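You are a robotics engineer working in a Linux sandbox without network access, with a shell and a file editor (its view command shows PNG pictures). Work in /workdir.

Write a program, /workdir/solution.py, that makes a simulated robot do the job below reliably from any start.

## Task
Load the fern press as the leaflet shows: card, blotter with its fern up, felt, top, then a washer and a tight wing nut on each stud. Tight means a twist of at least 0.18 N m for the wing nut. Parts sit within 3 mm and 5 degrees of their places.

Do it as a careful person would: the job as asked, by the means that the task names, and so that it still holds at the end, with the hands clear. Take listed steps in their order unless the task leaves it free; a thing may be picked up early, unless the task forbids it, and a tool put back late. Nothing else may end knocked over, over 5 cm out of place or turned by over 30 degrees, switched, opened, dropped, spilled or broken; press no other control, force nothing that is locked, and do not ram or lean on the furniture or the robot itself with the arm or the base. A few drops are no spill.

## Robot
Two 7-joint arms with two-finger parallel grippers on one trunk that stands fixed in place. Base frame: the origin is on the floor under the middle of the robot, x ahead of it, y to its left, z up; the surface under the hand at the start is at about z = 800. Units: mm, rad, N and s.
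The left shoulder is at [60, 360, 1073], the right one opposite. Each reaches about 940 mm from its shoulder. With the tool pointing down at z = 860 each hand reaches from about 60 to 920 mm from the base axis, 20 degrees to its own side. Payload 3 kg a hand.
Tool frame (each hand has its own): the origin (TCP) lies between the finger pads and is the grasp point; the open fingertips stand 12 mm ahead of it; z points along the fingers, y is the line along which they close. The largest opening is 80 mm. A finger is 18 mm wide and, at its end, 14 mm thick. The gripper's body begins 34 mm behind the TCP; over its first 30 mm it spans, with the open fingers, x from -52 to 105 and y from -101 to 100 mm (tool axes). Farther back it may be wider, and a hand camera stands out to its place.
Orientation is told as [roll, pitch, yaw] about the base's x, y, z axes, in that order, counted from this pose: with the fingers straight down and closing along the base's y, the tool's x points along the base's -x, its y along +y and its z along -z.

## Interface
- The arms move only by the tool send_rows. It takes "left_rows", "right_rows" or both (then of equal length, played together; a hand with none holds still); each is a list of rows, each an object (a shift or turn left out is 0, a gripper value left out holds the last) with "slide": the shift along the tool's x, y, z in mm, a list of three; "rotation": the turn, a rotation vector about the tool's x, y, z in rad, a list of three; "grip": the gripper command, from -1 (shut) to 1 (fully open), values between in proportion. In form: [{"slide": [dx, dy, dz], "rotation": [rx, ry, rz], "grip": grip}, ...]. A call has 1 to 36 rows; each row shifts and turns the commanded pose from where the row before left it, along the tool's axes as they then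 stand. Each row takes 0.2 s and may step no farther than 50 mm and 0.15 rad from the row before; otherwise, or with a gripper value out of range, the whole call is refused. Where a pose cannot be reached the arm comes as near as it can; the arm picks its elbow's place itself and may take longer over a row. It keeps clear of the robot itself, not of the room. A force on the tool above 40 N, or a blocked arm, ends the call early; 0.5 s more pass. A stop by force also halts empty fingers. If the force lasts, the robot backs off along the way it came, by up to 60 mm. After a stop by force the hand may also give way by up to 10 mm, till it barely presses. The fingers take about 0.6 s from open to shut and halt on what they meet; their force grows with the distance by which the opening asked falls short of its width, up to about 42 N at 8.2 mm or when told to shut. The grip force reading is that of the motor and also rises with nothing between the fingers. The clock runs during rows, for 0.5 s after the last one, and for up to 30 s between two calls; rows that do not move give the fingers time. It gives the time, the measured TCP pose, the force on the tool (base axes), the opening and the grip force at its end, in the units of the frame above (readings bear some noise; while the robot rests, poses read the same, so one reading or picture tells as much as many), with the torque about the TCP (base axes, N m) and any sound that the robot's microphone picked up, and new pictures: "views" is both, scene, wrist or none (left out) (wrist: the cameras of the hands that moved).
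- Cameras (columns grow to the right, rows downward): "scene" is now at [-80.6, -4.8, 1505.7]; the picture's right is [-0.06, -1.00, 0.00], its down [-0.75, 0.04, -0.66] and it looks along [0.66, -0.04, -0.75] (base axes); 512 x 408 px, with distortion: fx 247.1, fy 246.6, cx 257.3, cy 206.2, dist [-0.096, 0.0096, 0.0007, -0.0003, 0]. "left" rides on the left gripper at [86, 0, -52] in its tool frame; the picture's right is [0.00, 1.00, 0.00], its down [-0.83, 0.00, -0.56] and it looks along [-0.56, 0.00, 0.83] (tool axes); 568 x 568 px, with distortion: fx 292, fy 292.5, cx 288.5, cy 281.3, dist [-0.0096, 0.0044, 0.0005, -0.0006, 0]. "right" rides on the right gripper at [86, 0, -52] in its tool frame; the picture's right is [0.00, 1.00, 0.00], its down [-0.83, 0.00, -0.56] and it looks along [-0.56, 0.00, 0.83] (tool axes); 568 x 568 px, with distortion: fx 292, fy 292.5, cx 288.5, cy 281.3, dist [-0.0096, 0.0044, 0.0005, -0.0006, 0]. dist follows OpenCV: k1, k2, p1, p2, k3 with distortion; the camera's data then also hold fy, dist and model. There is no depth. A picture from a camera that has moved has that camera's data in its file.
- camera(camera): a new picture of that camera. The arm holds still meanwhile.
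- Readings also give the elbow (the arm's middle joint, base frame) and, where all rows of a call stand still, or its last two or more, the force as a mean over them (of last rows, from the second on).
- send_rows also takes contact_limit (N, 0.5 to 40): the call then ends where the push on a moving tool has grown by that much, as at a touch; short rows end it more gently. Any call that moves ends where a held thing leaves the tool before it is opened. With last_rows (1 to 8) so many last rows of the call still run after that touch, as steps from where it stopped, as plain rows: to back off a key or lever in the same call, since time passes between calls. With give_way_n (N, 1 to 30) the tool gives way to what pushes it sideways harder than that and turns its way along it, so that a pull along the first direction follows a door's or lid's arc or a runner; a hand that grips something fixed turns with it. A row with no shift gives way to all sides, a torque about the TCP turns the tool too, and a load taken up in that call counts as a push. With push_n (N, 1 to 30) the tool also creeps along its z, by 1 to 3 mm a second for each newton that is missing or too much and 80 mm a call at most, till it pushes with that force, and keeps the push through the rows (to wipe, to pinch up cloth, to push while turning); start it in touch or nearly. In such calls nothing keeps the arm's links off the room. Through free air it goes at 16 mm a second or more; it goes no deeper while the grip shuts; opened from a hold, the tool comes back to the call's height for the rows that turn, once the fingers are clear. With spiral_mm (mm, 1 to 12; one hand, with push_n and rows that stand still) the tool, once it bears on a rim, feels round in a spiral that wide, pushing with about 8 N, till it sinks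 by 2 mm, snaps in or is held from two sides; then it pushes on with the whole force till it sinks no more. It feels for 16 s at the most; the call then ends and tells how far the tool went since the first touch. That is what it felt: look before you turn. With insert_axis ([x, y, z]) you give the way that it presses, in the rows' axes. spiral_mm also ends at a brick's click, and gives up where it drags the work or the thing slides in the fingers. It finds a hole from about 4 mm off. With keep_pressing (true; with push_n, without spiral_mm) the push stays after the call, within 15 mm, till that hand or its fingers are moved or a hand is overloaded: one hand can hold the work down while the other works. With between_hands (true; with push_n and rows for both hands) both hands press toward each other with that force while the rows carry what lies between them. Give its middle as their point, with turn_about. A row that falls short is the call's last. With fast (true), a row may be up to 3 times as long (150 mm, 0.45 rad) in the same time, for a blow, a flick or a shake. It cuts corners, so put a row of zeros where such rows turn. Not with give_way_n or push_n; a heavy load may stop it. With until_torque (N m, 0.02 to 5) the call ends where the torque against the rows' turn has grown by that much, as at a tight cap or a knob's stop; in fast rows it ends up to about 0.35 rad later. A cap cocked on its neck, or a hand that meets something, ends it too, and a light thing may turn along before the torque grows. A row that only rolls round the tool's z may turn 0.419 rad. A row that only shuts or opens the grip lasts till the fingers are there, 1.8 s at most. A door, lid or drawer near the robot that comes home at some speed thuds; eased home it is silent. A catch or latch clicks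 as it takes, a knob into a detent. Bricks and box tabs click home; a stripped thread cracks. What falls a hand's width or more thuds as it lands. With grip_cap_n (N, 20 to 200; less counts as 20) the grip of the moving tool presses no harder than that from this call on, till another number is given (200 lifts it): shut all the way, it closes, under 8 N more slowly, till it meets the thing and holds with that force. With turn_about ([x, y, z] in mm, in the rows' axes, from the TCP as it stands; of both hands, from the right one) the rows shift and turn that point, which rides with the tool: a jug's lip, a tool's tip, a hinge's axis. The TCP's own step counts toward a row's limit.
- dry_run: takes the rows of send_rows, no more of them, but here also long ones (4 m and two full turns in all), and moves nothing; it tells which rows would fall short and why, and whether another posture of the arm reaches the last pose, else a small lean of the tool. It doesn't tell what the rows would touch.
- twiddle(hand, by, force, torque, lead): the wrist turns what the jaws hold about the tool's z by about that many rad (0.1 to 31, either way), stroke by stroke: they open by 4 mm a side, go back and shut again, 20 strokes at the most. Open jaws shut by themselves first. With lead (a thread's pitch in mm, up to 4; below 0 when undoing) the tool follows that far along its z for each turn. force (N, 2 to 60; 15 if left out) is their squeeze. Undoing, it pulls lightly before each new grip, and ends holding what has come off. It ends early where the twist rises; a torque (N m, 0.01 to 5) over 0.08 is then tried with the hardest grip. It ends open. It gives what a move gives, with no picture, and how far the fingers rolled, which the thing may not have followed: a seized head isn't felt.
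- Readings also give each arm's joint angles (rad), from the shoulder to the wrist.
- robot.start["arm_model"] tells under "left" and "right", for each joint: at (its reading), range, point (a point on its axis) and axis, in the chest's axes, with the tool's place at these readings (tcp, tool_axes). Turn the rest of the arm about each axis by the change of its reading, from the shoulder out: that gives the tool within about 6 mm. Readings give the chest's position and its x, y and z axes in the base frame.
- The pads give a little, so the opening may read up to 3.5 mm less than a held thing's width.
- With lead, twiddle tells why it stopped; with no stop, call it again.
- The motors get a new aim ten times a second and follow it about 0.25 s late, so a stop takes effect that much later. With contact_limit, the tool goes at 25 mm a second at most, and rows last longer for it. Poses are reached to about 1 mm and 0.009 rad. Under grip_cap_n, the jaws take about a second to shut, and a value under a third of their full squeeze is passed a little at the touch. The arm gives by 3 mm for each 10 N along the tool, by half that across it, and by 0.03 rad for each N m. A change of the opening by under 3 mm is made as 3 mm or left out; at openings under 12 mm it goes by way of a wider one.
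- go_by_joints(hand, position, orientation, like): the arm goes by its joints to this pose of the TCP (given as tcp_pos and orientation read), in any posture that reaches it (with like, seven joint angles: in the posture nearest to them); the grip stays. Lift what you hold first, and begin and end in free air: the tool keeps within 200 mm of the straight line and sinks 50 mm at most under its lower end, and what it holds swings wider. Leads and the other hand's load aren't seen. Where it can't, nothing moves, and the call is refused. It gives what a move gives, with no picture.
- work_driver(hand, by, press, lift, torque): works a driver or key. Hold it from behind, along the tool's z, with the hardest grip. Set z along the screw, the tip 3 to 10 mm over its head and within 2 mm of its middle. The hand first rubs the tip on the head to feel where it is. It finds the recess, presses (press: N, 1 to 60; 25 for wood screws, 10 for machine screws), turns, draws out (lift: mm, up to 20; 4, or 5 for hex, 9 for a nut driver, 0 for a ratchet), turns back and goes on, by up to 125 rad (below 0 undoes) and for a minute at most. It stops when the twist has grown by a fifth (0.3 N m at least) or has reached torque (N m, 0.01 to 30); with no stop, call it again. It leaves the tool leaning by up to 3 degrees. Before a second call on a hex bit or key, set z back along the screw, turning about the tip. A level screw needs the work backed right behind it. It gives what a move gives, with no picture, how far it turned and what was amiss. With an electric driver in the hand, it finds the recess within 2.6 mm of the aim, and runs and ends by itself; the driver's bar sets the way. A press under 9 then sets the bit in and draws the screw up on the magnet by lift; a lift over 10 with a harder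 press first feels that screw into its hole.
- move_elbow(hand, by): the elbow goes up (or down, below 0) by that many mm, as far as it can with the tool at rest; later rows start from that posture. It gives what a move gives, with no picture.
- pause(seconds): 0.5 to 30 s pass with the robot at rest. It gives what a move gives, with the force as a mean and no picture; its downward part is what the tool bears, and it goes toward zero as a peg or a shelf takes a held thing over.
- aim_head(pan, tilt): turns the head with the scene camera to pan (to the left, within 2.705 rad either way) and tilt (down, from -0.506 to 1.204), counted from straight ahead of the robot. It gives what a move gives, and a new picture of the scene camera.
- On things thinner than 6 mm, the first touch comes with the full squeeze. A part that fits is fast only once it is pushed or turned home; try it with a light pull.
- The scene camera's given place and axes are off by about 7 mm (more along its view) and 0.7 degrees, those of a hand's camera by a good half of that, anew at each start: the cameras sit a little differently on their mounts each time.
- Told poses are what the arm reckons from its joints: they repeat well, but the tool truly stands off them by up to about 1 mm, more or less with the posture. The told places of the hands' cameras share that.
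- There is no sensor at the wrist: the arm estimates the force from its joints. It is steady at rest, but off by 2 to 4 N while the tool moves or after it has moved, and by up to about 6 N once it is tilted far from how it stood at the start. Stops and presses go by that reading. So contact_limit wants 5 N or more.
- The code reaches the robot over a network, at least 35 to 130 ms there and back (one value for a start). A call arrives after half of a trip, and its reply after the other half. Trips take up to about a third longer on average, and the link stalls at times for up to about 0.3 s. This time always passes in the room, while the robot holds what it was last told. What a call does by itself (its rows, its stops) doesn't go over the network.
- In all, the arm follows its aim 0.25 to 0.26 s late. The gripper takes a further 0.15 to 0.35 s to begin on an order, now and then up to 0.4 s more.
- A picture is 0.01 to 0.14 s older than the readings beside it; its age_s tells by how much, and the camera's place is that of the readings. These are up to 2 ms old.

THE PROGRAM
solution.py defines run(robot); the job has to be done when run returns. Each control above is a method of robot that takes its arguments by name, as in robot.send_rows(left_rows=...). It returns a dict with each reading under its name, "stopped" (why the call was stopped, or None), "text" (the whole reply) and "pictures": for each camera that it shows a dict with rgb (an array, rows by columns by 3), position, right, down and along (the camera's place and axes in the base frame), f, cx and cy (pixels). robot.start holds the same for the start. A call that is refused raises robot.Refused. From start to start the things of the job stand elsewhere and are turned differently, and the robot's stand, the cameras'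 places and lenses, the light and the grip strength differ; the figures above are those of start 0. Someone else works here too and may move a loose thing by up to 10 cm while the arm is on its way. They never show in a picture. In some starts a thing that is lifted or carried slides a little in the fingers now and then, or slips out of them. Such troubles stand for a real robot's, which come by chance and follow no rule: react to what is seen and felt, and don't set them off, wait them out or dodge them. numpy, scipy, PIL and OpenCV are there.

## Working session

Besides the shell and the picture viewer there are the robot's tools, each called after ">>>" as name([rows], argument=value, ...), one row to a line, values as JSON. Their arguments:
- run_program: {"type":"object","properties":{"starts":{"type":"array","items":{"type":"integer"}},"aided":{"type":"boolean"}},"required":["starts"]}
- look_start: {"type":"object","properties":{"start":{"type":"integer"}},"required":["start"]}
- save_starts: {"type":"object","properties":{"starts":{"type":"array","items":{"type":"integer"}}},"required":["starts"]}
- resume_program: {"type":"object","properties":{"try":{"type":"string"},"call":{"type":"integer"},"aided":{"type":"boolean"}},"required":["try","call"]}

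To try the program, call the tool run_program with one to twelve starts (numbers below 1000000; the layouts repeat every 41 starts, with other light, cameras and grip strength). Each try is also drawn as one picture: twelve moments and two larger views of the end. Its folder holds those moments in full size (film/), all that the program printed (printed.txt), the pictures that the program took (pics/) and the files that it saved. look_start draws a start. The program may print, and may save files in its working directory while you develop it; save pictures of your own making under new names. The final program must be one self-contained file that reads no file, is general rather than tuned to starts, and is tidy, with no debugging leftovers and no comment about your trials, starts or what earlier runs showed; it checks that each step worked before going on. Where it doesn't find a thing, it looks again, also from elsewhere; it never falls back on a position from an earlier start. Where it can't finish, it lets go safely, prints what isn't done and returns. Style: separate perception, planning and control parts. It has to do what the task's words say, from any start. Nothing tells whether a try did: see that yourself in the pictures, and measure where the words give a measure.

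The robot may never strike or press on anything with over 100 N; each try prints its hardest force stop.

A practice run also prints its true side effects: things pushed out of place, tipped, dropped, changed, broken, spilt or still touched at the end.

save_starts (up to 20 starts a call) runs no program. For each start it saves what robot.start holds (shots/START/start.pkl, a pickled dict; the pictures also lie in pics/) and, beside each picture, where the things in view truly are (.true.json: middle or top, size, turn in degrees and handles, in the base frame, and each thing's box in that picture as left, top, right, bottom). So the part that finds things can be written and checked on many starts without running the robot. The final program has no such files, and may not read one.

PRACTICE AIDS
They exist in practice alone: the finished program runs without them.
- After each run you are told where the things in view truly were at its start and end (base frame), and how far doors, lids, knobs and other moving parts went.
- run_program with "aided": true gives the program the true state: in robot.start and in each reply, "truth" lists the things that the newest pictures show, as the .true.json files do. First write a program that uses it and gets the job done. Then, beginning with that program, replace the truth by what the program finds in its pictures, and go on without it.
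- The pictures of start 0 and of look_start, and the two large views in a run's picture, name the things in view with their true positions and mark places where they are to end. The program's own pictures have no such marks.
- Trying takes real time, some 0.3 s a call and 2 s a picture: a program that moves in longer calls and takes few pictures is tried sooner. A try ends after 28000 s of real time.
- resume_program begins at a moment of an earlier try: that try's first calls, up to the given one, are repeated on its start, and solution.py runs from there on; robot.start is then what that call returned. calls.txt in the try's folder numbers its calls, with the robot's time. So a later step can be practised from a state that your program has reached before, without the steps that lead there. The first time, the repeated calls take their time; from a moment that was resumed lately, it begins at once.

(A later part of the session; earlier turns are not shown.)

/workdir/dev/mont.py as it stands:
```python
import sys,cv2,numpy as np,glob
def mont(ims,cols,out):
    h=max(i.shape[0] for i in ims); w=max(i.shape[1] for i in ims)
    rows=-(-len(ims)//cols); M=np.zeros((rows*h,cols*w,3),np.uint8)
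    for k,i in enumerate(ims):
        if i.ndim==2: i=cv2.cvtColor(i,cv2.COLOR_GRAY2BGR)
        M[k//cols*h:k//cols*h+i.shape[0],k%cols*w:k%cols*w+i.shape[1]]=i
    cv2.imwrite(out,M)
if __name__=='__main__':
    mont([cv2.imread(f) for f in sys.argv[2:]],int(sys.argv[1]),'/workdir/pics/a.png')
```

```bash
cd /workdir; cat src/g_job.py; cat dev/wrap.py build.sh dev/p1.py
```

```text
# =============================================================================
# The job
# =============================================================================

SIDES = {"left": 1, "right": -1}
PARK = vec(400, 470, 1130)
GOOD_MATCH = 0.55


def sure(body, what, least=GOOD_MATCH):
    if body is None or body.match < least:
        raise Setback(f"the {what} is not where it was looked for")
    return body.pose


class Hand(Arm):
    """An arm with its camera, moving about the workplace."""

    def __init__(self, link, name):
        super().__init__(link, name)
        self.camera, self.side, self.place = Camera(), SIDES[name], None

    def view(self):
        picture = self.link.call("camera", camera=self.name)["pictures"][self.name]
        screens = self.place.screens() if self.place else ()
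        return View(picture, self.camera, self.pose, self.opening, screens)

    def travel(self, goal, load=0.0, **options):
        """Up, across and down."""
        height = travel_height(self.place, self.aim, goal, load)
        corners = [pose.at_height(height) for pose in (self.aim, goal) if pose.p[2] < height]
        self.move(*corners, goal, **options)

    def look(self, target, distance, yaw=0.0, lean=0.0, **options):
        yaw += self.place.board.yaw
        self.travel(look_pose(target, distance, tool_axes(yaw, lean, yaw + np.pi)), rest=1, **options)
        return self.view()

    def circle(self, tool, count=3, spread=np.pi):
        """Views from several sides of the tool's axis, ending at the tool's pose."""
        roll = self.model.solve(tool)[0][6] - (self.model.low[6] + self.model.high[6]) / 2
        views = []
        for angle in np.linspace(spread, 0, count) * np.sign(roll * self.model.sense):
            (self.move if views else self.travel)(tool.turned(UP * angle), rest=1)
            views.append(self.view())
        return views[::-1]

    def park(self):
        rest = Pose(PARK * (1, self.side, 1), tool_axes(-self.side * 45 * DEG))
        if np.linalg.norm(self.aim.p - rest.p) > 30:
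            lift = rest.p[2] if self.place is None else travel_height(self.place, self.aim, rest, 0)
            self.move(self.aim.at_height(max(self.aim.p[2], lift)), rest)


class Job:
    def __init__(self, robot):
        self.link = Link(robot)
        self.hands = {name: Hand(self.link, name) for name in SIDES}
        self.place = None

    def other(self, hand):
        return self.hands["right" if hand.name == "left" else "left"]

    def take(self, name):
        """Gives one hand the table to itself."""
        self.other(self.hands[name]).park()
        return self.hands[name]

    def attempt(self, step, *arguments, tries=4):
        for remaining in range(tries)[::-1]:
            try:
                return step(*arguments)
            except Setback as setback:
                print(f"{step.__name__}: {setback}")
                if not remaining:
                    raise

    # ---- survey

    def survey(self):
        for hand in self.hands.values():
            hand.park()
        scene = View(self.link.call("camera", camera="scene")["pictures"]["scene"], Camera())
        board = find_board(scene)
        if board is None:
            raise Setback("the board is not in view")
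        self.place = place = Workplace(board)
        views = []
        for hand in self.hands.values():
            self.take(hand.name)
            own = []
            for x, y, distance, yaw in ((-25, 120, 390, 0), (0, 100, 275, -75), (-15, 20, 262, 70), (-25, 0, 200, 0)):
                target = place.base((x, y * hand.side, BASE_THICKNESS))
                hand.move(look_pose(target, distance, tool_axes(board.yaw + hand.side * yaw * DEG)), rest=1, opening=80)
                own.append(hand.view())
            base = calibrate(own, place.base)
            hand.move(hand.aim.at_height(1020))
            place.base = sure(base, "press base", 0)
            views += own
        board = place.base.at(*-np.array(BASE_PLACE))
        mat = locate(views, MAT, board, 10, 1 * DEG, LOOSE_SLACK)
        top = locate(views, TOP, mat.pose.at(*TOP_PLACE), 15, 2 * DEG, LOOSE_SLACK)
        washers = [locate(views[3:] + views[:3], WASHER, mat.pose.at(*at), 8, 0, (6, 6, 4, 0, 0, 0))
                   for at in RAIL_PLACES]
        refine_calibration(views, [base] + [body for body in [mat, top] + washers if body.match > GOOD_MATCH])
        place.base, place.top = sure(base, "press base"), top.pose
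        place.board = mat.pose.at_height(base.pose.p[2])
        place.washers = [washer.pose for washer in washers]
        place.racked = {name: slot_pose(place.board, slot) for name, slot in zip(SHEETS, SLOTS)}
        for hand in self.hands.values():
            hand.place = place
            balance_colours([view for view in views if view.camera is hand.camera], place.board)
        self.name_sheets()

    def name_sheets(self):
        """From the bluest to the brownest they are felt, blotter and card."""
        hand, warmth = self.take("right"), {}
        for sheet in self.place.racked.values():
            warmth[sheet] = np.median(face_tints(self.view_racked(hand, sheet), sheet.at(0, 0, 3)).sum(1))
        self.place.racked = dict(zip(("felt", "blotter", "card"), sorted(warmth, key=warmth.get)))

    def track_base(self, views, radius=8.0):
        place = self.place
        shape = press_shape(place.stack_height, "top" in place.stack)
        body = locate(views, shape, place.base, radius, radius / 150, (6, 6, 0.5, 0, 0, 0.08))
        place.base = sure(body, "press base", 0.45)

    # ---- sheets

    def view_racked(self, hand, sheet):
        hand.travel(sheet_grasp(sheet.at(85, 0, 42), False), rest=1, opening=80)
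        return hand.view()

    def load_sheet(self, name):
        self.pick_sheet(name)
        self.lay_sheet(name)
        self.square_sheet(name)

    def pick_sheet(self, name):
        hand, place = self.take("right"), self.place
        view = self.view_racked(hand, place.racked[name])
        view.screens = []
        sheet = sure(find_racked_sheet([view], name, place.racked[name]), name, 0.4)
        flip = name == "blotter" and shows_fern(view, sheet)
        hand.travel(sheet_grasp(sheet, flip).shifted(UP * 60), rest=1, opening=36)
        close = hand.view()
        close.screens = []
        sheet = sure(find_racked_sheet([view, close], name, sheet), name, 0.4)
        grasp = sheet_grasp(sheet, flip)
        hand.move(grasp.shifted(UP * 40), grasp, step=15)
        if abs(hand.grip(0, 200) - SHEETS[name] + 1) > 2:
            hand.grip(36)
            raise Setback(f"the fingers missed the {name}")
        upright = grasp.shifted((sheet((-SHEET_HALF, 0, 0)) - grasp.p) * (1, 1, 0))
        hand.move(upright.shifted(UP * 5), upright.shifted(UP * 30), step=10)
        del place.racked[name]

    def held_sheet(self, hand, name, expected, radius):
        """How the sheet sits in the hand, as the other hand's camera sees it."""
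        view = self.other(hand).view()
        body = locate([view], SHEET_SHAPES[name], hand.pose @ expected, radius, radius / 150,
                      (8, 8, 0.7, 0.005, 0.02, 0.1))
        view.screens.append(Box(sure(body, f"held {name}", 0.45), (-70, 70), (-70, 70), (-3, 3)))
        self.track_base([view])
        return hand.pose.inverse() @ body.pose

    def lay_sheet(self, name):
        hand, watcher, place, thickness = self.hands["right"], self.hands["left"], self.place, SHEETS[name]
        far_edge = SHEET_HALF - 2.5 - 0.55 * thickness

        def goal(held, lift):
            return (sloped_sheet(place.deck, thickness, LAY_SLOPE, far_edge) @ held.inverse()).shifted(UP * lift)

        held = SHEET_IN_HAND
        height = travel_height(place, hand.aim, place.base, 2 * SHEET_HALF)
        turned = Pose(place.base((-30, -120, 0)), tool_axes(place.base.yaw + np.pi / 2))
        hand.move(hand.aim.at_height(height), turned.at_height(height), goal(held, 90), goal(held, 55), step=35)
        watcher.look(place.base((0, 0, 30)), 280, -np.pi / 2, 10 * DEG)
        held = self.held_sheet(hand, name, held.at(8, 0, 0), 18)
        hand.move(goal(held, 8), step=12, rest=1)
        held = self.held_sheet(hand, name, held, 8)
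        hand.move(goal(held, 0.5), step=4)
        hand.grip(80)
        hand.move(*lowering_poses(place.deck, hand.aim, 80, far_edge))
        hand.move(hand.aim.shifted(-place.base.R[:, 0] * 34), step=4)
        hand.move(hand.aim.shifted(place.base.R @ (-10, -20, 90)))

    def square_sheet(self, name):
        """Checks that the sheet lies flat between the studs, and nudges it to the middle."""
        hand, place = self.take("right"), self.place
        for nudges_left in (2, 1, 0):
            view = hand.look(place.deck((-10, 0, 0)), 190, opening=80)
            self.track_base([view])
            seat = place.deck.at(0, 0, SHEETS[name] / 2)
            off = seat.local(sure(locate([view], SHEET_SHAPES[name], seat, 5), f"laid {name}").p)
            print("laid", name, off)
            axis = np.argmax(np.abs(off))
            if abs(off[axis]) < 1.3 or not nudges_left:
                break
            stroke = nudge_stroke(place, place.base.R[:, axis] * np.sign(off[axis]))
            if stroke:
                hand.travel(stroke[0].shifted(UP * 10), opening=NUDGE_OPENING)
                hand.settle(stroke[0], 0.5)
                hand.move(hand.aim.shifted(stroke[1].p - hand.pose.p), step=1.5)
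                hand.move(stroke[0])
        if np.linalg.norm(off) > 3:
            raise Setback(f"the {name} lies off its place")
        place.stack.append(name)

    # ---- top

    def load_top(self):
        hand, place = self.take("left"), self.place
        self.track_base([hand.look(place.deck((-10, 0, 0)), 200, opening=80)])
        view = hand.look(place.top((-10, 0, TOP_THICKNESS)), 200)
        top = sure(locate([view], TOP, place.top, 15, 4 * DEG, LOOSE_SLACK), "top")
        held = Pose((0, 0, TIP + 1.5 + TOP_THICKNESS), TOOL_DOWN)
        grasp = top @ held.inverse()
        hand.travel(grasp.shifted(UP * 30), opening=45)
        hand.move(grasp, step=10)
        if abs(hand.grip(0, 200) - 2 * HANDLE_HALF[1]) > 4:
            hand.grip(45)
            raise Setback("the fingers missed the handle")
        hand.move(grasp.shifted(UP * 20), step=10)
        place.top = None
        for aside, lift, radius in ((25, 22, 10), (22, 6, 4)):
            goal = place.base.at(aside, 0, STUD_HEIGHT + lift) @ held.inverse()
            hand.move(hand.aim.at_height(goal.p[2]), goal, step=25, rest=1)
            view = hand.view()
            poses = [hand.pose @ held.at(0, 0, -slid) for slid in np.arange(0, 16, 2.5)]
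            body = fit([view], TOP, poses, (4, 1, 6, 0.003, 0.05, 0.005))[0]
            view.screens.append(Box(sure(body, "held top", 0.45), (-75, 75), (-75, 75), (0, TOP_THICKNESS)))
            self.track_base([view], radius)
            held = hand.pose.inverse() @ body.pose
        hand.settle(place.base.at(0, 0, STUD_HEIGHT + 4) @ held.inverse())
        seat = place.deck @ held.inverse()
        hand.probe(hand.aim.at_height(seat.p[2] - 5), step=2)
        print("top above seat", hand.pose.p - seat.p)
        if hand.pose.p[2] > seat.p[2] + 3:
            raise RuntimeError("top did not go on")
        hand.grip(45)
        place.stack.append("top")
        self.track_base([hand.look(place.deck((-10, 0, 0)), 200, opening=80)])

    # ---- washers

    def pinpoint_stud(self, hand, number, tool):
        """The stud's tip, as this hand reckons it, from views on all sides."""
        stud = self.place.stud(number)
        views = hand.circle(tool)
        body = locate(views, stud_shape(self.place.stack_height + 5), stud, 3, 0, (3, 3, 2, 0, 0, 0))
        return sure(body, "stud", 0.45)((0, 0, STUD_HEIGHT)), views

    def load_washer(self, number):
        place = self.place
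        hand = self.take(place.side_of(place.stud(number).p))
        washer = max(place.washers, key=lambda pose: hand.side * place.board.local(pose.p)[1])
        axes = tool_axes(place.board.yaw)
        hand.travel(Pose(washer.p + UP * 90, axes), opening=44)
        views = hand.circle(Pose(washer.p + UP * 32, axes), 2, np.pi / 2)
        seen = sure(locate(views, WASHER, washer, 6, 0, (4, 4, 2, 0, 0, 0)), "washer")
        hand.move(Pose(seen.p + UP * (TIP + 6), axes), opening=30, step=10)
        hand.settle(Pose(seen.p + UP * (TIP + 3), axes))
        hand.probe(hand.aim.shifted(-UP * 8))
        print("touch", hand.pose.p - seen.p, hand.force)
        hand.play([hand.aim.shifted(-UP * 0.8)])
        print("press", hand.pose.p - seen.p, hand.force)
        print("pinch", hand.grip(0, 200), hand.pose.p - seen.p, hand.force)
        held = Pose(hand.pose.local(seen.p) * (1, 0, 1), TOOL_DOWN)
        hand.move(hand.aim.shifted(UP * 10), step=5, rest=1)
        hand.view()
        place.washers.remove(washer)
        axes = tool_axes(place.board.yaw - hand.side * np.pi / 2)
        tip, views = self.pinpoint_stud(hand, number, Pose(place.stud(number)((0, 0, STUD_HEIGHT + TIP + 16)), axes))
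        body = Body(WASHER, views[0].tool @ held, (2, 0.5, 2, 0.01, 0.2, 0), True)
        adjust([(views[0], body)])
        print("held", held.p, views[0].tool.local(body.pose.p), body.pose.tilt / DEG, body.match)
        hand.settle(Pose(tip + UP * 2.5 - axes @ held.p, axes))
        hand.view()
        touched = hand.probe(hand.aim.shifted(-UP * 14), step=1.5)
        print("on stud", touched, hand.pose(held.p) - tip)
        hand.grip(30)
        hand.move(hand.aim.shifted(UP * 28), step=15, rest=1)
        hand.view()
        place.washer_on.add(number)

    def run(self):
        self.attempt(self.survey, tries=1)
        for name in SHEETS:
            self.attempt(self.load_sheet, name, tries=2)
        self.attempt(self.load_top, tries=2)
        for number in range(4):
            self.attempt(self.load_washer, number, tries=2)


def run(robot):
    Job(robot).run()


# ---- development logging
import pickle, sys, time, traceback
LOG = []
def _caller(skip=()):
    f = sys._getframe(2); names = []
    while f and len(names) < 2:
        n = f.f_code.co_name
        if n not in ('view', 'look', 'circle', 'call', 'attempt', '<listcomp>', '<lambda>', 'play', 'move', 'travel', '_view', '_call') + skip: names.append(n)
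        f = f.f_back
    return '<'.join(names)
def _instrument():
    call = Link.call
    def _call(self, c, **k):
        r = call(self, c, **k); Link.now = self.readings["clock"]; Link.n = getattr(Link, 'n', 0) + 1
        x = [l[:150] for l in r['text'].split('\n') if not l.startswith(('left_', 'right_', 'clock', 'chest', 'head', 'stops so far', 'taken', 'left joints', 'right joints')) and 'changed by as much' not in l]
        if x: print('   !!', _caller(), x)
        if c == 'camera':
            pic = dict(r['pictures'][k['camera']]); pic['png'] = cv2.imencode('.png', pic.pop('rgb'))[1]
            job = getattr(Job, 'me', None); h = k['camera']
            cam = job.hands[h].camera if job and h in job.hands else None
            LOG.append(dict(tag=_caller(), n=Link.n, cam=h, pic=pic, truth=r.get('truth'), mount=cam and dict(cam.mount.pose.__dict__), gains=cam and cam.gains,
                            place=_dump(job.place) if job and job.place else None,
                            read={a: b for a, b in self.readings.items() if a not in ('pictures', 'arm_model', 'truth')}))
        return r
    Link.call = _call
    g = globals(); old = g['sure']
    def sure2(body, what, *a, **k):
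        if body is not None: print(f'  [{len(LOG)-1}] {what} {body.match:.2f}', body.pose.p, f'yaw {body.pose.yaw/DEG:.1f} tilt {body.pose.tilt/DEG:.1f}')
        return old(body, what, *a, **k)
    g['sure'] = sure2
    import builtins
    g['print'] = lambda *a, **k: builtins.print(f"{getattr(Link,'now',0):.0f}s #{getattr(Link,'n',0)}", *a, **k)
    init = Job.__init__
    def init2(self, robot): Job.me = None; init(self, robot); Job.me = self
    Job.__init__ = init2
def _dump(x):
    if isinstance(x, Pose): return {'POSE': (x.p.copy(), x.R.copy())}
    if isinstance(x, Workplace): return _dump(x.__dict__)
    if isinstance(x, dict): return {k: _dump(v) for k, v in x.items()}
    if isinstance(x, (list, tuple, set)): return type(x)(_dump(v) for v in x)
    return x
def _load(x):
    if isinstance(x, dict): return Pose(*x['POSE']) if 'POSE' in x else {k: _load(v) for k, v in x.items()}
    if isinstance(x, (list, tuple, set)): return type(x)(_load(v) for v in x)
    return x
_run = run
def run(robot):
    np.set_printoptions(suppress=True, linewidth=200, precision=1)
    real = sys.stdout; sys.stdout = open('out.txt', 'w', buffering=1); t0 = time.time()
    _instrument()
    for part in (globals().get('_main', _run), globals().get('_after')):
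        try: part and part(robot)
        except Exception: traceback.print_exc(limit=-4, file=sys.stdout)
    print('END real', round(time.time() - t0), 'cpu', round(time.process_time()), 'pictures', len(LOG))
    pickle.dump(LOG, open('log.pkl', 'wb')); sys.stdout = real
#!/bin/bash
# build.sh            -> final solution; build.sh dev [extra files] -> with logging
cd /workdir; if [ "$1" = dev ]; then shift; cat src/*.py dev/wrap.py "$@" > solution.py; else cat src/*.py > solution.py; fi
python3 -c "import runpy; runpy.run_path('solution.py')" && wc -l solution.py
from off import *
import tab
for s in range(41):
    T=tab.load(s); c=[t for t in T if t['name']=='fern blotter'][0]['centre']; B=Pose((c[0]-5,c[1]+215,809.3))
    st=pickle.load(open(f'/workdir/shots/{s}/start.pkl','rb')); M={h:ArmModel(st,h) for h in SIDES}
    p=Workplace(B); p.stack=['card','blotter','felt','top']; p.washers=[B.at(*a) for a in RAIL_PLACES]
    def nut(t,roll=0):
        x=heading(t['yaw']*DEG); z=UP if t['tilt']==0 else heading((t['yaw']-90)*DEG)
        return Pose(t['centre'],turn(z*roll*DEG)@np.c_[x,np.cross(z,x),z]).at(0,0,-9.5)
    N=[t for t in T if t['name']=='wing nut' and t['tilt'] in (0,90) and t['centre'][2]>815]; p.nuts=[nut(t) for t in N]; o=[]; t0=time.time()
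    for w in p.washers:
        g=washer_grasp(p,w,M[p.side_of(w.p)]); o.append('NONE' if not g else f"{'f' if g.on_floor else 'd'}{swing_and_yaw(g.pose.R)[1]/DEG:.0f}")
    p.washers=[]
    for k,t in enumerate(N):
        h=p.side_of(t['centre']); r=''
        for roll in ((0,17,-17) if t['tilt'] else (0,)):
            p.nuts[k]=n=nut(t,roll)
            if not t['tilt']: r+='B' if boss_grasp(p,n,M[h]) else 'NOBOSS'; continue
            g=nut_grasp(p,n,M[h])
            if not g: r+='X'; continue
            held=g.pose.inverse()@n; u=stand_up_pose(p,held,g.opening,M[h],SIDES[h])
            r+=('S' if p.side_of(u.p)==h else 'O') if u else 'l' if lay_down_pose(p,held,g.opening,SIDES[h]) else '?'
            if g.width<30: r+=f'{g.width:.0f}'
        if r not in('SSS','B'): o.append(f"{r}@{B.local(t['centre'])[:2].astype(int)}")
    print(s,*o,*[f'hold{M[h].room(holding_pose(p,SIDES[h])):.2f}' for h in SIDES if M[h].room(holding_pose(p,SIDES[h]))<.2],f'{time.time()-t0:.0f}s')
```

```bash
cd /workdir; cat dev/e6.py; cat dev/off.py; cat dev/after1.py; ls runs | tail -15
```

```text
def body(link,rec):
    a=min((Arm(link,n) for n in('left','right')),key=lambda a:flat_distance(a.pose.p,(616,59)))
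    for t in (.2,.3,.5):
        r=link.call('twiddle',hand=a.name,by=14,torque=t,lead=1); st(a,f'twiddle {swing_and_yaw(a.pose.R)[1]/DEG:.0f} {link.readings["clock"]}'); rec.pic(a.name); rec.pic('scene')
import sys,pickle,glob,time,os
sys.path.insert(0,'/workdir/dev'); sys.path.insert(0,'/workdir')
from mont import mont
for _f in sorted(glob.glob('/workdir/src/*.py')): exec(compile(open(_f).read(),_f,'exec'))
np.set_printoptions(suppress=True,linewidth=200,precision=2)
def loadlog(r): return pickle.load(open(f'/workdir/runs/{r}/log.pkl','rb'))
def mkview(e,cams):
    h=e['cam']; tool=None; op=0
    if h!='scene': tool=Pose(e['read'][h+'_tcp_pos'],Rotation.from_euler('xyz',e['read'][h+'_orientation']).as_matrix()@TOOL_DOWN); op=e['read'][h+'_opening']
    v=View(e['pic'],cams[h],tool,op); v.e=e; return v
def draw(v,bodies,zoom=2,around=None,size=None):
    im=cv2.resize(v.e['pic']['rgb'][...,::-1],None,fx=zoom,fy=zoom,interpolation=cv2.INTER_CUBIC).copy()
    for b in bodies:
        P,T=b.shape.seen_from(v.pose.p,b.pose); s=v.shows(P)|(b.pose is v.tool)|b.in_front
        if not s.any(): continue
        n,m,c=v.edges_near(P[s],T[s],1)
        for u,mm,cc in zip(v.project(P[s]),m,c):
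            cv2.circle(im,tuple((((u+.5)*zoom-.5)*16).astype(int).tolist()),20,(0,255,0) if abs(mm)<1 and cc>.3 else (0,0,255),-1,cv2.LINE_AA,4)
    if around is not None:
        c=(v.project(np.array(around,float))+.5)*zoom
        im=cv2.getRectSubPix(im,size,tuple(np.round(c)-.5))
    return im
def ortho(v,o,ex,ey,n,m):
    i,j=np.meshgrid(np.arange(n)-n//2,np.arange(m)-m//2)
    uv=v.project(np.asarray(o)+i[...,None]*np.asarray(ex)+j[...,None]*np.asarray(ey)).astype(np.float32)
    return cv2.remap(v.e['pic']['rgb'][...,::-1].copy(),uv[...,0],uv[...,1],cv2.INTER_CUBIC)
def label(im,t): im=im.copy(); cv2.putText(im,str(t),(3,14),0,.5,(0,0,255),1); return im
def calibrated(s,run=None):
    L=loadlog(run or f'009_start{s}'); cams={h:Camera() for h in('left','right','scene')}
    C=pickle.load(open(f'/workdir/runs/009_start{s}/cal.pkl','rb')); B=Pose(**C[1]).at_height(809.3)
    for h in cams: cams[h].mount.pose=Pose(**C[0][h])
    cal=[mkview(e,cams) for e in (loadlog(f'009_start{s}') if run else L) if e['tag']=='cal']
    if 'balance_colours' in globals(): balance_colours(cal[:4],B); balance_colours(cal[4:],B)
    return L,cams,B,cal
def _load(x):
    if isinstance(x, dict): return Pose(*x['POSE']) if 'POSE' in x else {k: _load(v) for k, v in x.items()}
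    if isinstance(x, (list, tuple, set)): return type(x)(_load(v) for v in x)
    return x
class Run:
    """Views of a logged try, with the cameras and the workplace as the program had them."""
    def __init__(s,r): s.name=r; s.L=loadlog(r)
    def tags(s,t): return [i for i,e in enumerate(s.L) if e['tag'].startswith(t)]
    def place(s,i):
        p=Workplace(Pose()); p.__dict__.update(_load(s.L[i]['place'])); return p
    def __getitem__(s,i):
        e=s.L[i]; h=e['cam']
        if 'rgb' not in e['pic']: e=dict(e,pic=dict(e['pic'],rgb=cv2.imdecode(e['pic']['png'],1)))
        c=Camera(); last=[x for x in s.L if x['cam']==h][-1]
        if last['mount']: c.mount.pose=Pose(**last['mount']); c.gains=last['gains']
        v=mkview(e,{h:c})
        if e['place']: v.screens=s.place(i).screens()
        return v
def out(ims,cols): mont(ims,cols,'/workdir/pics/a.png')
def _after(robot):
    job = Job.me; place = job.place
    for name in SIDES:
        hand = job.take(name)
        for x, y, d, yaw in ((-95, 70, 260, 0), (-95, 220, 260, 0), (-90, 200, 260, -90), (40, 180, 260, -90), (-90, 40, 260, -90)):
            hand.look(place.board((x, y * hand.side, 0)), d, yaw * hand.side * DEG, opening=80)
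        v = [View(dict(e['pic'], rgb=cv2.imdecode(e['pic']['png'], 1)), hand.camera) for e in LOG[-5:-3]]
        spots = []
        for view in v:
            t = view.tints(); m = ndimage.binary_opening(t[..., 1] - 1.5 * t[..., 0] > .45)
            lab, n = ndimage.label(ndimage.binary_dilation(m, iterations=5))
            for i in range(1, n + 1):
                px = np.argwhere((lab == i) & m)[:, ::-1]
                if len(px) < 60: continue
                p = view.on_level(px.mean(0), 816)[0]; q = place.board.local(p)
                if -200 < q[0] < 110 and -10 < q[1] * hand.side < 345 and all(flat_distance(p, s) > 30 for s in spots): spots.append(p)
        print(name, [place.board.local(s).round() for s in spots])
        for p in spots[:3]:
            for yaw in (0, -90, -180) if place.board.local(p)[0] < -20 else (45, -45, -135):
                hand.look(p, 170, yaw * hand.side * DEG); LOG[-1]['tag'] = 'nut'; LOG[-1]['spot'] = p
019_start4
020_start4
021_start4
022_start14
022_start4
023_start0
023_start12
023_start16
023_start19
023_start23
023_start3
023_start30
023_start32
023_start37
023_start39
```

```bash
cd /workdir; grep -h "stopped" runs/*/out.txt | sed 's/.*stopped/stopped/' | cut -c1-110 | sed 's/[0-9.]\+/N/g' | sort | uniq -c | sort -rn | head -12; nproc; free -g | head -2
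```

```text
     16 stopped)
     10 stopped', 'text', 'clock', 'left_tcp_pos', 'left_orientation', 'left_ft_force', 'left_torque', 'left_opening',
      8 stopped in row N (right hand): the force on the tool passed its limit at N N (the readings are from after the
      7 stopped in row N (left hand): the force on the tool changed by as much as was asked; the commanded pose now li
      4 stopped: the twist at the wrist rose to the torque asked for']
      4 stopped in row N (left hand): the force on the tool changed by as much as was asked (hand on the other arm); t
      3 stopped in row N (right hand): the held thing left the tool; the commanded pose is now the measured one']
      3 stopped in row N (left hand): the held thing left the tool; the commanded pose is now the measured one']
      3 stopped in row N (left hand): the held thing left the tool; the commanded pose is now the measured one
      3 stopped in row N (left hand): the force on the tool passed its limit at N N (the readings are from after the 
      3 stopped in row N (left hand): the force on the tool changed by as much as was asked; the commanded pose now l
      2 stopped in row N (right hand): the torque grew by the amount asked; the commanded pose is now the measured one
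2
               total        used        free      shared  buff/cache   available
Mem:               3           0           3           0           0           3
```

```bash
cd /workdir; cat dev/e5.py; tail -50 runs/020_start4/out.txt | cut -c1-220; grep -l "held thing" runs/*/out.txt; grep -B1 -A1 "held thing" runs/*/out.txt | cut -c1-200 | head -50
```

```text
def body(link,rec):
    L=Arm(link,'left'); a=Arm(link,'right'); c_=a.name
    B=Pose.level((630,0,809.3),0)
    def basepose(z): rec.pic('scene'); return rec.pose('press base',z)
    L.move(L.aim.at_height(1000),Pose((400,470,1130),tool_axes(0)))
    a.move(Pose((564,-224,900),tool_axes(0)),opening=50); rec.pic(c_,'nut'); rec.say('nut','nut',near=(564,-224))
    ax=tool_axes(196*DEG); axis=heading(16*DEG)
    g=Pose(vec(564,-224,809.3+TIP+1)+axis*2.5,ax); bottom=g.local(vec(564,-224,816.3)-axis*9.5)
    a.move(g.shifted(UP*70)); rec.pic(c_,'pre nut'); a.move(g,step=10); a.grip(0,20); st(a,'nut'); a.move(g.shifted(UP*100),step=20); rec.pic(c_,'held nut'); rec.say('held','nut',near=g.p)
    base=basepose(851.5); spot=base((0,-50,0))
    ax=tool_axes(-90*DEG,80*DEG,-90*DEG); f=Pose(spot+UP*1.2-ax@bottom,ax)
    a.move(Pose(f.p,tool_axes(-90*DEG)).at_height(960),f.at_height(960)); st(a,'leaned'); print(a.model.solve(f)); a.move(f.shifted(UP*6),step=20); rec.pic('scene','leaned'); a.probe(f.shifted(-UP*1),step=1); st(a,'stand'); rec.pic(c_,'stand nut'); rec.say('held','nut',near=spot)
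    a.grip(50,200); a.move(f.at_height(940)); rec.pic(c_,'stood nut'); rec.say('stood','nut',near=spot)
    n=rec.pose('nut',851.5,spot)
    g=Pose(n.p+UP*(TIP+1.5),tool_axes(0)); a.move(g.at_height(940),g.shifted(UP*40),opening=30); rec.pic(c_,'pre up nut'); a.move(g,step=10); a.grip(0); st(a,'boss')
    base=basepose(867); e=Pose(base((-60,60,TIP+1.5)),tool_axes(135*DEG))
    a.move(g.at_height(900),e.at_height(900),e.shifted(UP*5),step=25,rest=1); rec.pic(a.name,'held up nut'); rec.say('over','nut','washer','press base',near=e.p)
    d=rec.pose('washer',0,e.p).p-rec.pose('nut',0,e.p).p; e=e.shifted(d); a.move(e.shifted(UP*3),rest=1); rec.pic(a.name,'held up nut'); rec.say('over','nut','washer',near=e.p)
    a.probe(e.shifted(-UP*12),step=1); st(a,'nut down')
    for k in range(17):
        p=a.aim.p.copy(); a.move(Pose(p,tool_axes(135*DEG))) if k==0 else 0; a.aim=Pose(p,tool_axes(135*DEG))
        r=a.play([Pose(p-UP*.5*i/8,tool_axes(135*DEG-np.pi*i/8)) for i in range(1,9)],until_torque=.25); st(a,f'stroke {k} {a.pose.yaw/DEG:.0f}')
        if k%4==0 or r: rec.pic('scene'); rec.pic(c_,'screw'); rec.say('screw','nut','press base','press top',near=e.p)
        if r: return
        a.grip(46); a.play([Pose(p-UP*.5,tool_axes(135*DEG-np.pi*i/8)) for i in range(7,-1,-1)]); a.grip(0)
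['stopped', 'text', 'clock', 'left_tcp_pos', 'left_orientation', 'left_ft_force', 'left_torque', 'left_opening', 'left_gripper_force', 'left_joint angles', 'left_elbow', 'right_tcp_pos', 'right_orientation', 'right_ft_fo
   !! twiddle ['fingers rolled: 3.456', 'strokes: 6', 'stopped: the twist at the wrist rose to the torque asked for']
   twiddle 50 418.9 right [616.   59.6 870. ] miss [-0.9  0.7 -0.9] F [-2.1  1.2  0.1] T [-0.02 -0.29 -0.03] op 22.1 q [ 0.45  0.7   0.24  1.59 -0.2   0.87 -0.1 ]
   !! twiddle ['fingers rolled: 2.234', 'strokes: 3', 'stopped: the twist at the wrist rose to the torque asked for']
   twiddle -56 437.6 right [615.5  59.2 869.9] miss [-1.4  0.3 -1. ] F [-1.2  0.9  0.5] T [ 0.06 -0.13 -0.07] op 21.4 q [ 0.73  0.69 -0.1   1.6   0.08  0.86  1.59]
   !! twiddle ['fingers rolled: 3.613', 'strokes: 5']
   twiddle 87 503.1 right [617.5  53.4 871.2] miss [ 0.6 -5.5  0.3] F [0.2 2.5 1.9] T [-0.13 -0.02 -0.12] op 41.6 q [ 0.36  0.71  0.34  1.6  -0.29  0.88 -0.72]
runs/009_start0/out.txt
runs/011_start4/out.txt
runs/012_start4/out.txt
runs/014_start4/out.txt
runs/018_start4/out.txt
runs/009_start0/out.txt-   gripped right [ 535.2 -214.7  945.4] miss [ 0.2  0.2 -0.5] F [-0.7  1.   0.7] T [-0.09 -0.03 -0.03] op 3.3 q [ 0.09  0.04  0.21  2.38 -0.01  0.72  1.87]
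runs/009_start0/out.txt:   !! send_rows ['stopped in row 4 (right hand): the held thing left the tool; the commanded pose is now the measured one']
runs/009_start0/out.txt-Traceback (most recent call last):
--
runs/009_start0/out.txt-    raise Setback(stopped)
runs/009_start0/out.txt:<run_path>.Setback: stopped in row 4 (right hand): the held thing left the tool; the commanded pose is now the measured one
--
runs/011_start4/out.txt-   flat washer left [737.9  90.1 821.9] miss [-0.2  0.1  0.2] F [ 1.4 -3.1  5.4] T [0.17 0.28 0.  ] op 17.5 q [ 0.22  0.88  0.2   1.4  -0.2   0.87 -1.09]
runs/011_start4/out.txt:   !! send_rows ['stopped in row 2 (left hand): the held thing left the tool; the commanded pose is now the measured one']
runs/011_start4/out.txt-Traceback (most recent call last):
--
runs/011_start4/out.txt-    raise Setback(stopped)
runs/011_start4/out.txt:<run_path>.Setback: stopped in row 2 (left hand): the held thing left the tool; the commanded pose is now the measured one
--
runs/012_start4/out.txt-   flat washer 19.5 left [547.9 -82.7 822.2] miss [-0.2  0.3  0.2] F [ 2.1 -1.9  0.9] T [ 0.2   0.28 -0.02] op 17.8 q [ 0.68  0.67  0.06  1.78 -0.06  0.7   0.78]
runs/012_start4/out.txt:   !! send_rows ['stopped in row 2 (left hand): the held thing left the tool; the commanded pose is now the measured one']
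runs/012_start4/out.txt:stopped in row 2 (left hand): the held thing left the tool; the commanded pose is now the measured one
runs/012_start4/out.txt-   low (-0.6, 18, 20) left [547.8 -82.9 821.3] miss [-0.2  0.1  0.5] F [-0.7 -2.8  2.2] T [0.31 0.02 0.08] op 29.9 q [ 0.68  0.67  0.06  1.77 -0.06  0.7   0.77]
--
runs/012_start4/out.txt-   boss left [545.4 113.9 830.9] miss [ 1.2 -1.9  1.6] F [-0.6 -3.3 19.3] T [ 0.3   0.01 -0.01] op 9.9 q [ 0.35  0.39  0.11  2.25 -0.09  0.49  0.53]
runs/012_start4/out.txt:   !! send_rows ['stopped in row 2 (left hand): the held thing left the tool; the commanded pose is now the measured one']
runs/012_start4/out.txt-Traceback (most recent call last):
--
runs/012_start4/out.txt-    raise Setback(stopped)
runs/012_start4/out.txt:<run_path>.Setback: stopped in row 2 (left hand): the held thing left the tool; the commanded pose is now the measured one
--
runs/014_start4/out.txt-   stroke 1 135 right [621.3  58.1 880.3] miss [-1.  -1.3  1.1] F [-2.6 -4.1  4.5] T [0.04 0.03 0.02] op 2.0 q [ 0.7   0.68 -0.07  1.57  0.06  0.89  1.4 ]
runs/014_start4/out.txt:   !! send_rows ['stopped in row 6 (right hand): the held thing left the tool; the commanded pose is now the measured one']
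runs/014_start4/out.txt-   stroke 2 -158 right [621.9  58.9 878.2] miss [0. 0. 0.] F [-0.2  1.2  1. ] T [-0.12 -0.07  0.08] op 0.0 q [ 0.52  0.69  0.14  1.58 -0.11  0.88  0.31]
--
runs/018_start4/out.txt-455s/291 63 [616.8  64.4 865.1] F [4.3 7.6 9.8] T 0.2 op 22.1
runs/018_start4/out.txt:   !! send_rows ['stopped in row 1 (right hand): the held thing left the tool; the commanded pose is now the measured one']
runs/018_start4/out.txt-456s/301 43 [615.9  61.8 865.3] F [-1.2  0.   0.6] T 0.01 op 0.0 ('wing nut', [605, 49, 862], -29, 0) ('ress top', [536, 1, 857], 169, 1)
```

```bash
cd /workdir; for r in 018 019 021; do echo == $r; cut -c1-170 runs/${r}_start4/out.txt | tail -32; done; ls runs/019_start4; head -c 2500 runs/019_start4/*.py 2>/dev/null | tail -c 10
```

```text
== 018
415s/52 86 [616.7  59.5 867.4] F [-6.8 -2.8 16.2] T 0.05 op 12.2
416s/56 66 [616.8  59.6 867.3] F [-7.4 -1.6 14.2] T -0.04 op 12.2
417s/62 46 [616.8  59.7 867.1] F [-6.7 -1.6 13.5] T 0.01 op 12.2 ('wing nut', [617, 60, 863], -110, 0) ('ress top', [673, -4, 855], -93, 0)
418s/67 26 [616.8  59.9 866.9] F [-4.7 -0.6 14.3] T 0.06 op 12.2
419s/72 6 [616.6  59.9 866.8] F [-4.8 -1.6 15.8] T 0.01 op 12.2
420s/79 -14 [616.7  60.  866.7] F [-4.3 -1.1 12.3] T -0.02 op 12.2 ('wing nut', [617, 60, 862], -170, 0) ('ress top', [674, -4, 855], -93, 0)
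421s/84 -34 [616.8  60.1 866.5] F [-4.4 -0.5 13.6] T -0.01 op 12.2
421s/89 -54 [617.   60.2 866.2] F [-5.6  0.9 12.9] T 0.04 op 12.2
422s/96 -74 [617.2  60.2 865.7] F [-5.  -0.5 11.9] T 0.06 op 12.4 ('wing nut', [617, 60, 862], 133, 0) ('ress top', [674, -4, 855], -94, 0)
   grip right [616.8  59.4 867.3] miss [0.2 0.8 0.9] F [-6.6 -1.3  7.6] T [-0.01 -0.5  -0.17] op 12.8 q [ 0.25  0.76  0.48  1.58 -0.42  0.91 -1.43]
   push right [616.8  59.5 866.5] miss [0. 0. 0.] F [-6.7 -3.1 13.7] T [ 0.03 -0.38 -0.06] op 12.8 q [ 0.25  0.76  0.48  1.58 -0.43  0.91 -1.43]
434s/160 113 [616.7  59.  865.7] F [-5.3 -0.1 11.3] T 0.06 op 12.2
434s/164 93 [616.3  59.1 865.6] F [-5.7 -0.3 13.1] T 0.12 op 12.2
435s/168 73 [615.9  59.1 865.6] F [-9.4 -1.5 14. ] T 0.07 op 12.2 ('wing nut', [616, 60, 862], 95, 0) ('ress top', [673, -3, 856], -93, 1)
436s/172 53 [615.6  59.3 865.6] F [-8.4 -2.1 12.5] T 0.12 op 12.2
437s/175 34 [616.5  59.9 865.4] F [-5.4  0.8 10.7] T 0.19 op 12.4
438s/180 13 [618.1  60.2 865.3] F [-1.2  1.  10.7] T 0.22 op 12.4 ('wing nut', [619, 60, 862], 40, 0) ('ress top', [640, -22, 855], -120, 0)
439s/184 -5 [618.4  59.7 865.3] F [-1.  -0.6 12. ] T 1.29 op 15.7
439s/189 -25 [619.4  58.6 865.4] F [ 1.1 -1.   9.7] T 1.0 op 15.8
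440s/195 -46 [618.9  58.8 865.4] F [-4.5 -4.5 10.7] T 0.47 op 13.1 ('wing nut', [619, 58, 862], -16, 0) ('ress top', [564, -6, 855], -176, 0)
   grip right [615.3  59.5 867.9] miss [ 0.9 -0.3  1.1] F [1.8 0.  0. ] T [-0.08 -0.07  0.02] op 12.4 q [ 0.18  0.78  0.57  1.58 -0.5   0.93 -1.92]
   push right [615.1  60.  866.5] miss [0. 0. 0.] F [-2.5 -2.6 13. ] T [-0.11 -0.19 -0.1 ] op 12.4 q [ 0.18  0.79  0.57  1.58 -0.5   0.92 -1.91]
452s/271 143 [615.9  61.4 865.5] F [-2.7 -2.9 13.2] T -0.03 op 12.6
452s/276 124 [616.9  61.5 865.5] F [ 2.4  1.1 12.4] T 0.68 op 13.7
453s/282 104 [616.8  61.3 865.1] F [ 1.5 -1.3  9.1] T 0.66 op 19.1 ('wing nut', [620, 58, 862], -30, 0) ('ress top', [551, 10, 857], 169, 1)
454s/287 84 [616.4  64.7 865.1] F [3.2 8.3 8.4] T 0.49 op 21.4
455s/291 63 [616.8  64.4 865.1] F [4.3 7.6 9.8] T 0.2 op 22.1
   !! send_rows ['stopped in row 1 (right hand): the held thing left the tool; the commanded pose is now the measured one']
456s/301 43 [615.9  61.8 865.3] F [-1.2  0.   0.6] T 0.01 op 0.0 ('wing nut', [605, 49, 862], -29, 0) ('ress top', [536, 1, 857], 169, 1)
457s/307 22 [616.4  62.5 865.8] F [1.3 1.6 2.6] T 0.04 op 0.0
458s/315 3 [618.7  61.4 866.3] F [5.8 3.3 0.7] T 0.07 op 0.0
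459s/323 -18 [618.2  60.2 866.2] F [5.9 1.8 1. ] T 0.08 op 0.0 ('wing nut', [599, 49, 863], -19, 1) ('ress top', [530, 0, 858], 170, 2)
== 019
410s/102  -165 [616.5  59.3 870. ] F [-1.7 -3.7  0.5] T 0.14 op 12.8 RF [-1.3  1.7  7.2] ('wing nut', [617, 59, 863], 15, 0) ('ress top', [677, -1, 855], -90, 0)
410s/109  175 [616.6  59.4 869.9] F [-1.2 -3.2  1.7] T -0.05 op 12.8 RF [-1.3  1.7  7.2] ('wing nut', [617, 59, 863], -5, 0) ('ress top', [677, -1, 855], -90, 0)
411s/116  155 [616.7  59.5 869.8] F [-2.6 -5.1  0.1] T -0.09 op 12.8 RF [-1.3  1.7  7.4] ('wing nut', [617, 59, 863], -25, 0) ('ress top', [678, -1, 855], -90, 0)
412s/123  135 [616.5  59.4 869.9] F [ 1.4 -4.4  0.4] T 0.03 op 12.8 RF [-1.3  1.6  7.4] ('wing nut', [617, 59, 863], -45, 0) ('ress top', [678, -1, 855], -90, 0)
414s/131 open 135 [616.9  59.6 870.5] F [ 1.7 -4.1 -0.2] T 0.02 op 45.7 RF [-1.3  1.7  7.4] ('wing nut', [617, 59, 863], -45, 0) ('ress top', [678, -1, 855], -90, 0)
419s/156 back -45 [617.3  59.4 870.6] F [ 0.8 -3.7  0.1] T -0.07 op 45.7 RF [-1.2  2.4  5.9] ('wing nut', [617, 59, 863], -45, 0) ('ress top', [678, -1, 855], -90, 0)
420s/164 grip -45 [617.   59.2 870.6] F [ 0.6 -3.9  0.3] T -0.07 op 12.6 RF [-1.2  2.4  6. ] ('wing nut', [617, 59, 863], -45, 0) ('ress top', [678, -1, 855], -90, 0)
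421s/171  -65 [616.9  59.1 870.5] F [ 0.8 -2.5 -1.5] T -0.09 op 12.6 RF [-1.2  2.4  6.1] ('wing nut', [617, 59, 863], -64, 0) ('ress top', [678, -1, 855], -90, 0)
422s/180  -85 [616.8  59.1 870.4] F [ 0.5 -2.   2.6] T -0.05 op 12.6 RF [-1.3  2.4  6. ] ('wing nut', [617, 59, 863], -85, 0) ('ress top', [678, -1, 855], -90, 0)
423s/189  -105 [616.8  59.1 870.4] F [-2.9 -2.3  2.5] T 0.02 op 12.6 RF [-1.2  2.4  6.1] ('wing nut', [617, 59, 863], -104, 0) ('ress top', [678, -1, 855], -90, 0)
424s/197  -125 [616.6  59.2 870.3] F [ 1.  -5.3  0.6] T 0.02 op 12.4 RF [-1.3  2.4  6.2] ('wing nut', [617, 59, 863], -125, 0) ('ress top', [678, -1, 855], -90, 0)
425s/205  -145 [616.6  59.3 870.2] F [-0.6 -3.3  0.6] T 0.0 op 12.6 RF [-1.3  2.4  6. ] ('wing nut', [617, 59, 862], -144, 0) ('ress top', [678, -1, 855], -90, 0)
426s/213  -165 [616.6  59.4 870.1] F [-2.1 -3.3  1.7] T 0.08 op 12.6 RF [-1.2  2.4  6. ] ('wing nut', [617, 59, 862], -164, 0) ('ress top', [678, -1, 855], -90, 0)
427s/222  175 [616.6  59.4 870.1] F [-1.4 -5.7  0.7] T 0.05 op 12.4 RF [-1.2  2.4  5.8] ('wing nut', [617, 59, 862], 176, 0) ('ress top', [678, -1, 855], -90, 0)
428s/232  155 [616.7  59.6 870. ] F [ 0.3 -4.3 -0.5] T -0.01 op 12.6 RF [-1.2  2.4  6. ] ('wing nut', [617, 59, 862], 156, 0) ('ress top', [678, -1, 855], -90, 0)
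429s/242  135 [616.7  59.5 870.1] F [ 1.5 -2.8  0.6] T 0.06 op 12.4 RF [-1.2  2.4  6.1] ('wing nut', [617, 59, 862], 136, 0) ('ress top', [678, -1, 855], -90, 0)
430s/253 open 135 [616.5  59.5 870.2] F [ 1.2 -2.9  0.6] T 0.04 op 45.5 RF [-1.2  2.4  6. ] ('wing nut', [617, 59, 862], 136, 0) ('ress top', [678, -1, 855], -90, 0)
435s/294 back -45 [616.5  59.1 870.6] F [ 1.7 -4.5 -1.2] T 0.06 op 45.5 RF [-0.9  3.6  5.9] ('wing nut', [617, 59, 862], 136, 0) ('ress top', [678, -1, 855], -90, 0)
437s/311 grip -45 [616.7  59.6 870.7] F [-0.8 -3.4  0.1] T 0.05 op 12.6 RF [-0.9  3.5  5.8] ('wing nut', [617, 59, 862], 136, 0) ('ress top', [678, -1, 855], -90, 0)
438s/319  -65 [616.7  59.5 870.6] F [ 2.5 -5.4  0.9] T -0.03 op 12.6 RF [-0.9  3.5  5.8] ('wing nut', [617, 59, 862], 116, 0) ('ress top', [678, -1, 855], -90, 0)
439s/325  -85 [616.9  59.6 870.5] F [ 2.4 -3.9 -0.4] T 0.09 op 12.6 RF [-0.9  3.5  5.8] ('wing nut', [617, 59, 862], 96, 0) ('ress top', [678, -1, 855], -90, 0)
440s/331  -105 [616.9  59.6 870.4] F [-1.3 -2.5  1.6] T 0.04 op 12.4 RF [-0.7  3.5  5.8] ('wing nut', [617, 59, 862], 76, 0) ('ress top', [678, -1, 855], -90, 0)
441s/337  -125 [617.   59.6 870.4] F [ 2.4 -2.7  1.9] T 0.04 op 12.6 RF [-0.9  3.6  6.1] ('wing nut', [617, 59, 862], 56, 0) ('ress top', [677, -1, 855], -90, 0)
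442s/343  -145 [617.   59.5 870.3] F [ 0.6 -4.2  1.1] T 0.09 op 12.6 RF [-0.9  3.4  6.1] ('wing nut', [617, 59, 862], 36, 0) ('ress top', [677, -1, 855], -90, 0)
443s/349  -165 [617.1  59.4 870.2] F [ 2.7 -4.3  1.2] T 0.09 op 12.6 RF [-0.9  3.5  6. ] ('wing nut', [617, 59, 862], 16, 0) ('ress top', [677, -1, 855], -90, 0)
444s/355  175 [617.1  59.2 870. ] F [ 0.9 -2.9 -0.2] T 0.04 op 12.6 RF [-0.9  3.5  5.9] ('wing nut', [617, 59, 862], -4, 0) ('ress top', [677, -1, 855], -90, 0)
445s/360  155 [617.1  59.1 869.9] F [ 2.5 -2.5  0.1] T 0.05 op 12.6 RF [-0.9  3.5  6. ] ('wing nut', [617, 59, 862], -24, 0) ('ress top', [677, -1, 855], -90, 0)
447s/370  135 [617.   59.  869.9] F [ 0.  -5.8  2.2] T -0.02 op 12.6 RF [-1.   3.5  6.1] ('wing nut', [617, 59, 862], -44, 0) ('ress top', [677, -1, 855], -90, 0)
449s/380 open 135 [616.7  59.1 870.7] F [ 1.8 -3.9  2.3] T -0.01 op 45.5 RF [-1.   3.4  6. ] ('wing nut', [617, 59, 862], -44, 0) ('ress top', [677, -1, 855], -90, 0)
454s/405 back -45 [617.4  59.8 870.6] F [ 2. -2.  1.] T 0.06 op 45.5 RF [-1.4  2.9  6.1] ('wing nut', [617, 59, 862], -44, 0) ('ress top', [677, -1, 855], -90, 0)
   !! twiddle ['fingers rolled: 3.002', 'strokes: 2']
463s/465 twiddle 143 [616.6  60.2 870.2] F [ 2.9 -2.4 -0.4] T 0.0 op 22.3 RF [-1.5  2.8  5.7] ('wing nut', [617, 59, 861], 167, 0) ('ress top', [677, -1, 854], -90, 0)
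== 021
['stopped', 'text', 'clock', 'left_tcp_pos', 'left_orientation', 'left_ft_force', 'left_mean force', 'left_torque', 'left_opening', 'left_gripper_force', 'left_joint angl
   !! twiddle ['fingers rolled: 6.912', 'strokes: 7']
   twiddle -60 536.0 left [618.8  60.  870.1] miss [ 2.3  0.2 -0.2] F [ 1.5 -3.   0.4] T [ 0.17  0.1  -0.06] op 41.2 q [ 0.25  0.54  0.26  1.87 -0.19  0.76 -0.43]
   !! twiddle ['fingers rolled: 0.035', 'strokes: 2', 'stopped: the twist at the wrist rose to the torque asked for']
   twiddle -66 549.1 left [617.9  60.  870.9] miss [1.4 0.2 0.6] F [ 1.2 -3.4  2. ] T [ 0.24  0.11 -0.02] op 20.7 q [ 0.23  0.54  0.28  1.88 -0.2   0.76 -0.53]
   !! twiddle ['fingers rolled: 0.035', 'strokes: 2', 'stopped: the twist at the wrist rose to the torque asked for']
   twiddle -72 561.4 left [617.4  60.9 871.7] miss [0.9 1.1 1.4] F [ 1.9 -3.8  1.3] T [ 0.34  0.18 -0.01] op 21.4 q [ 0.21  0.53  0.3   1.89 -0.22  0.76 -0.63]
calls.txt
film
film.png
log.pkl
out.txt
pics
printed.txt
solution.py
turned(sel
```

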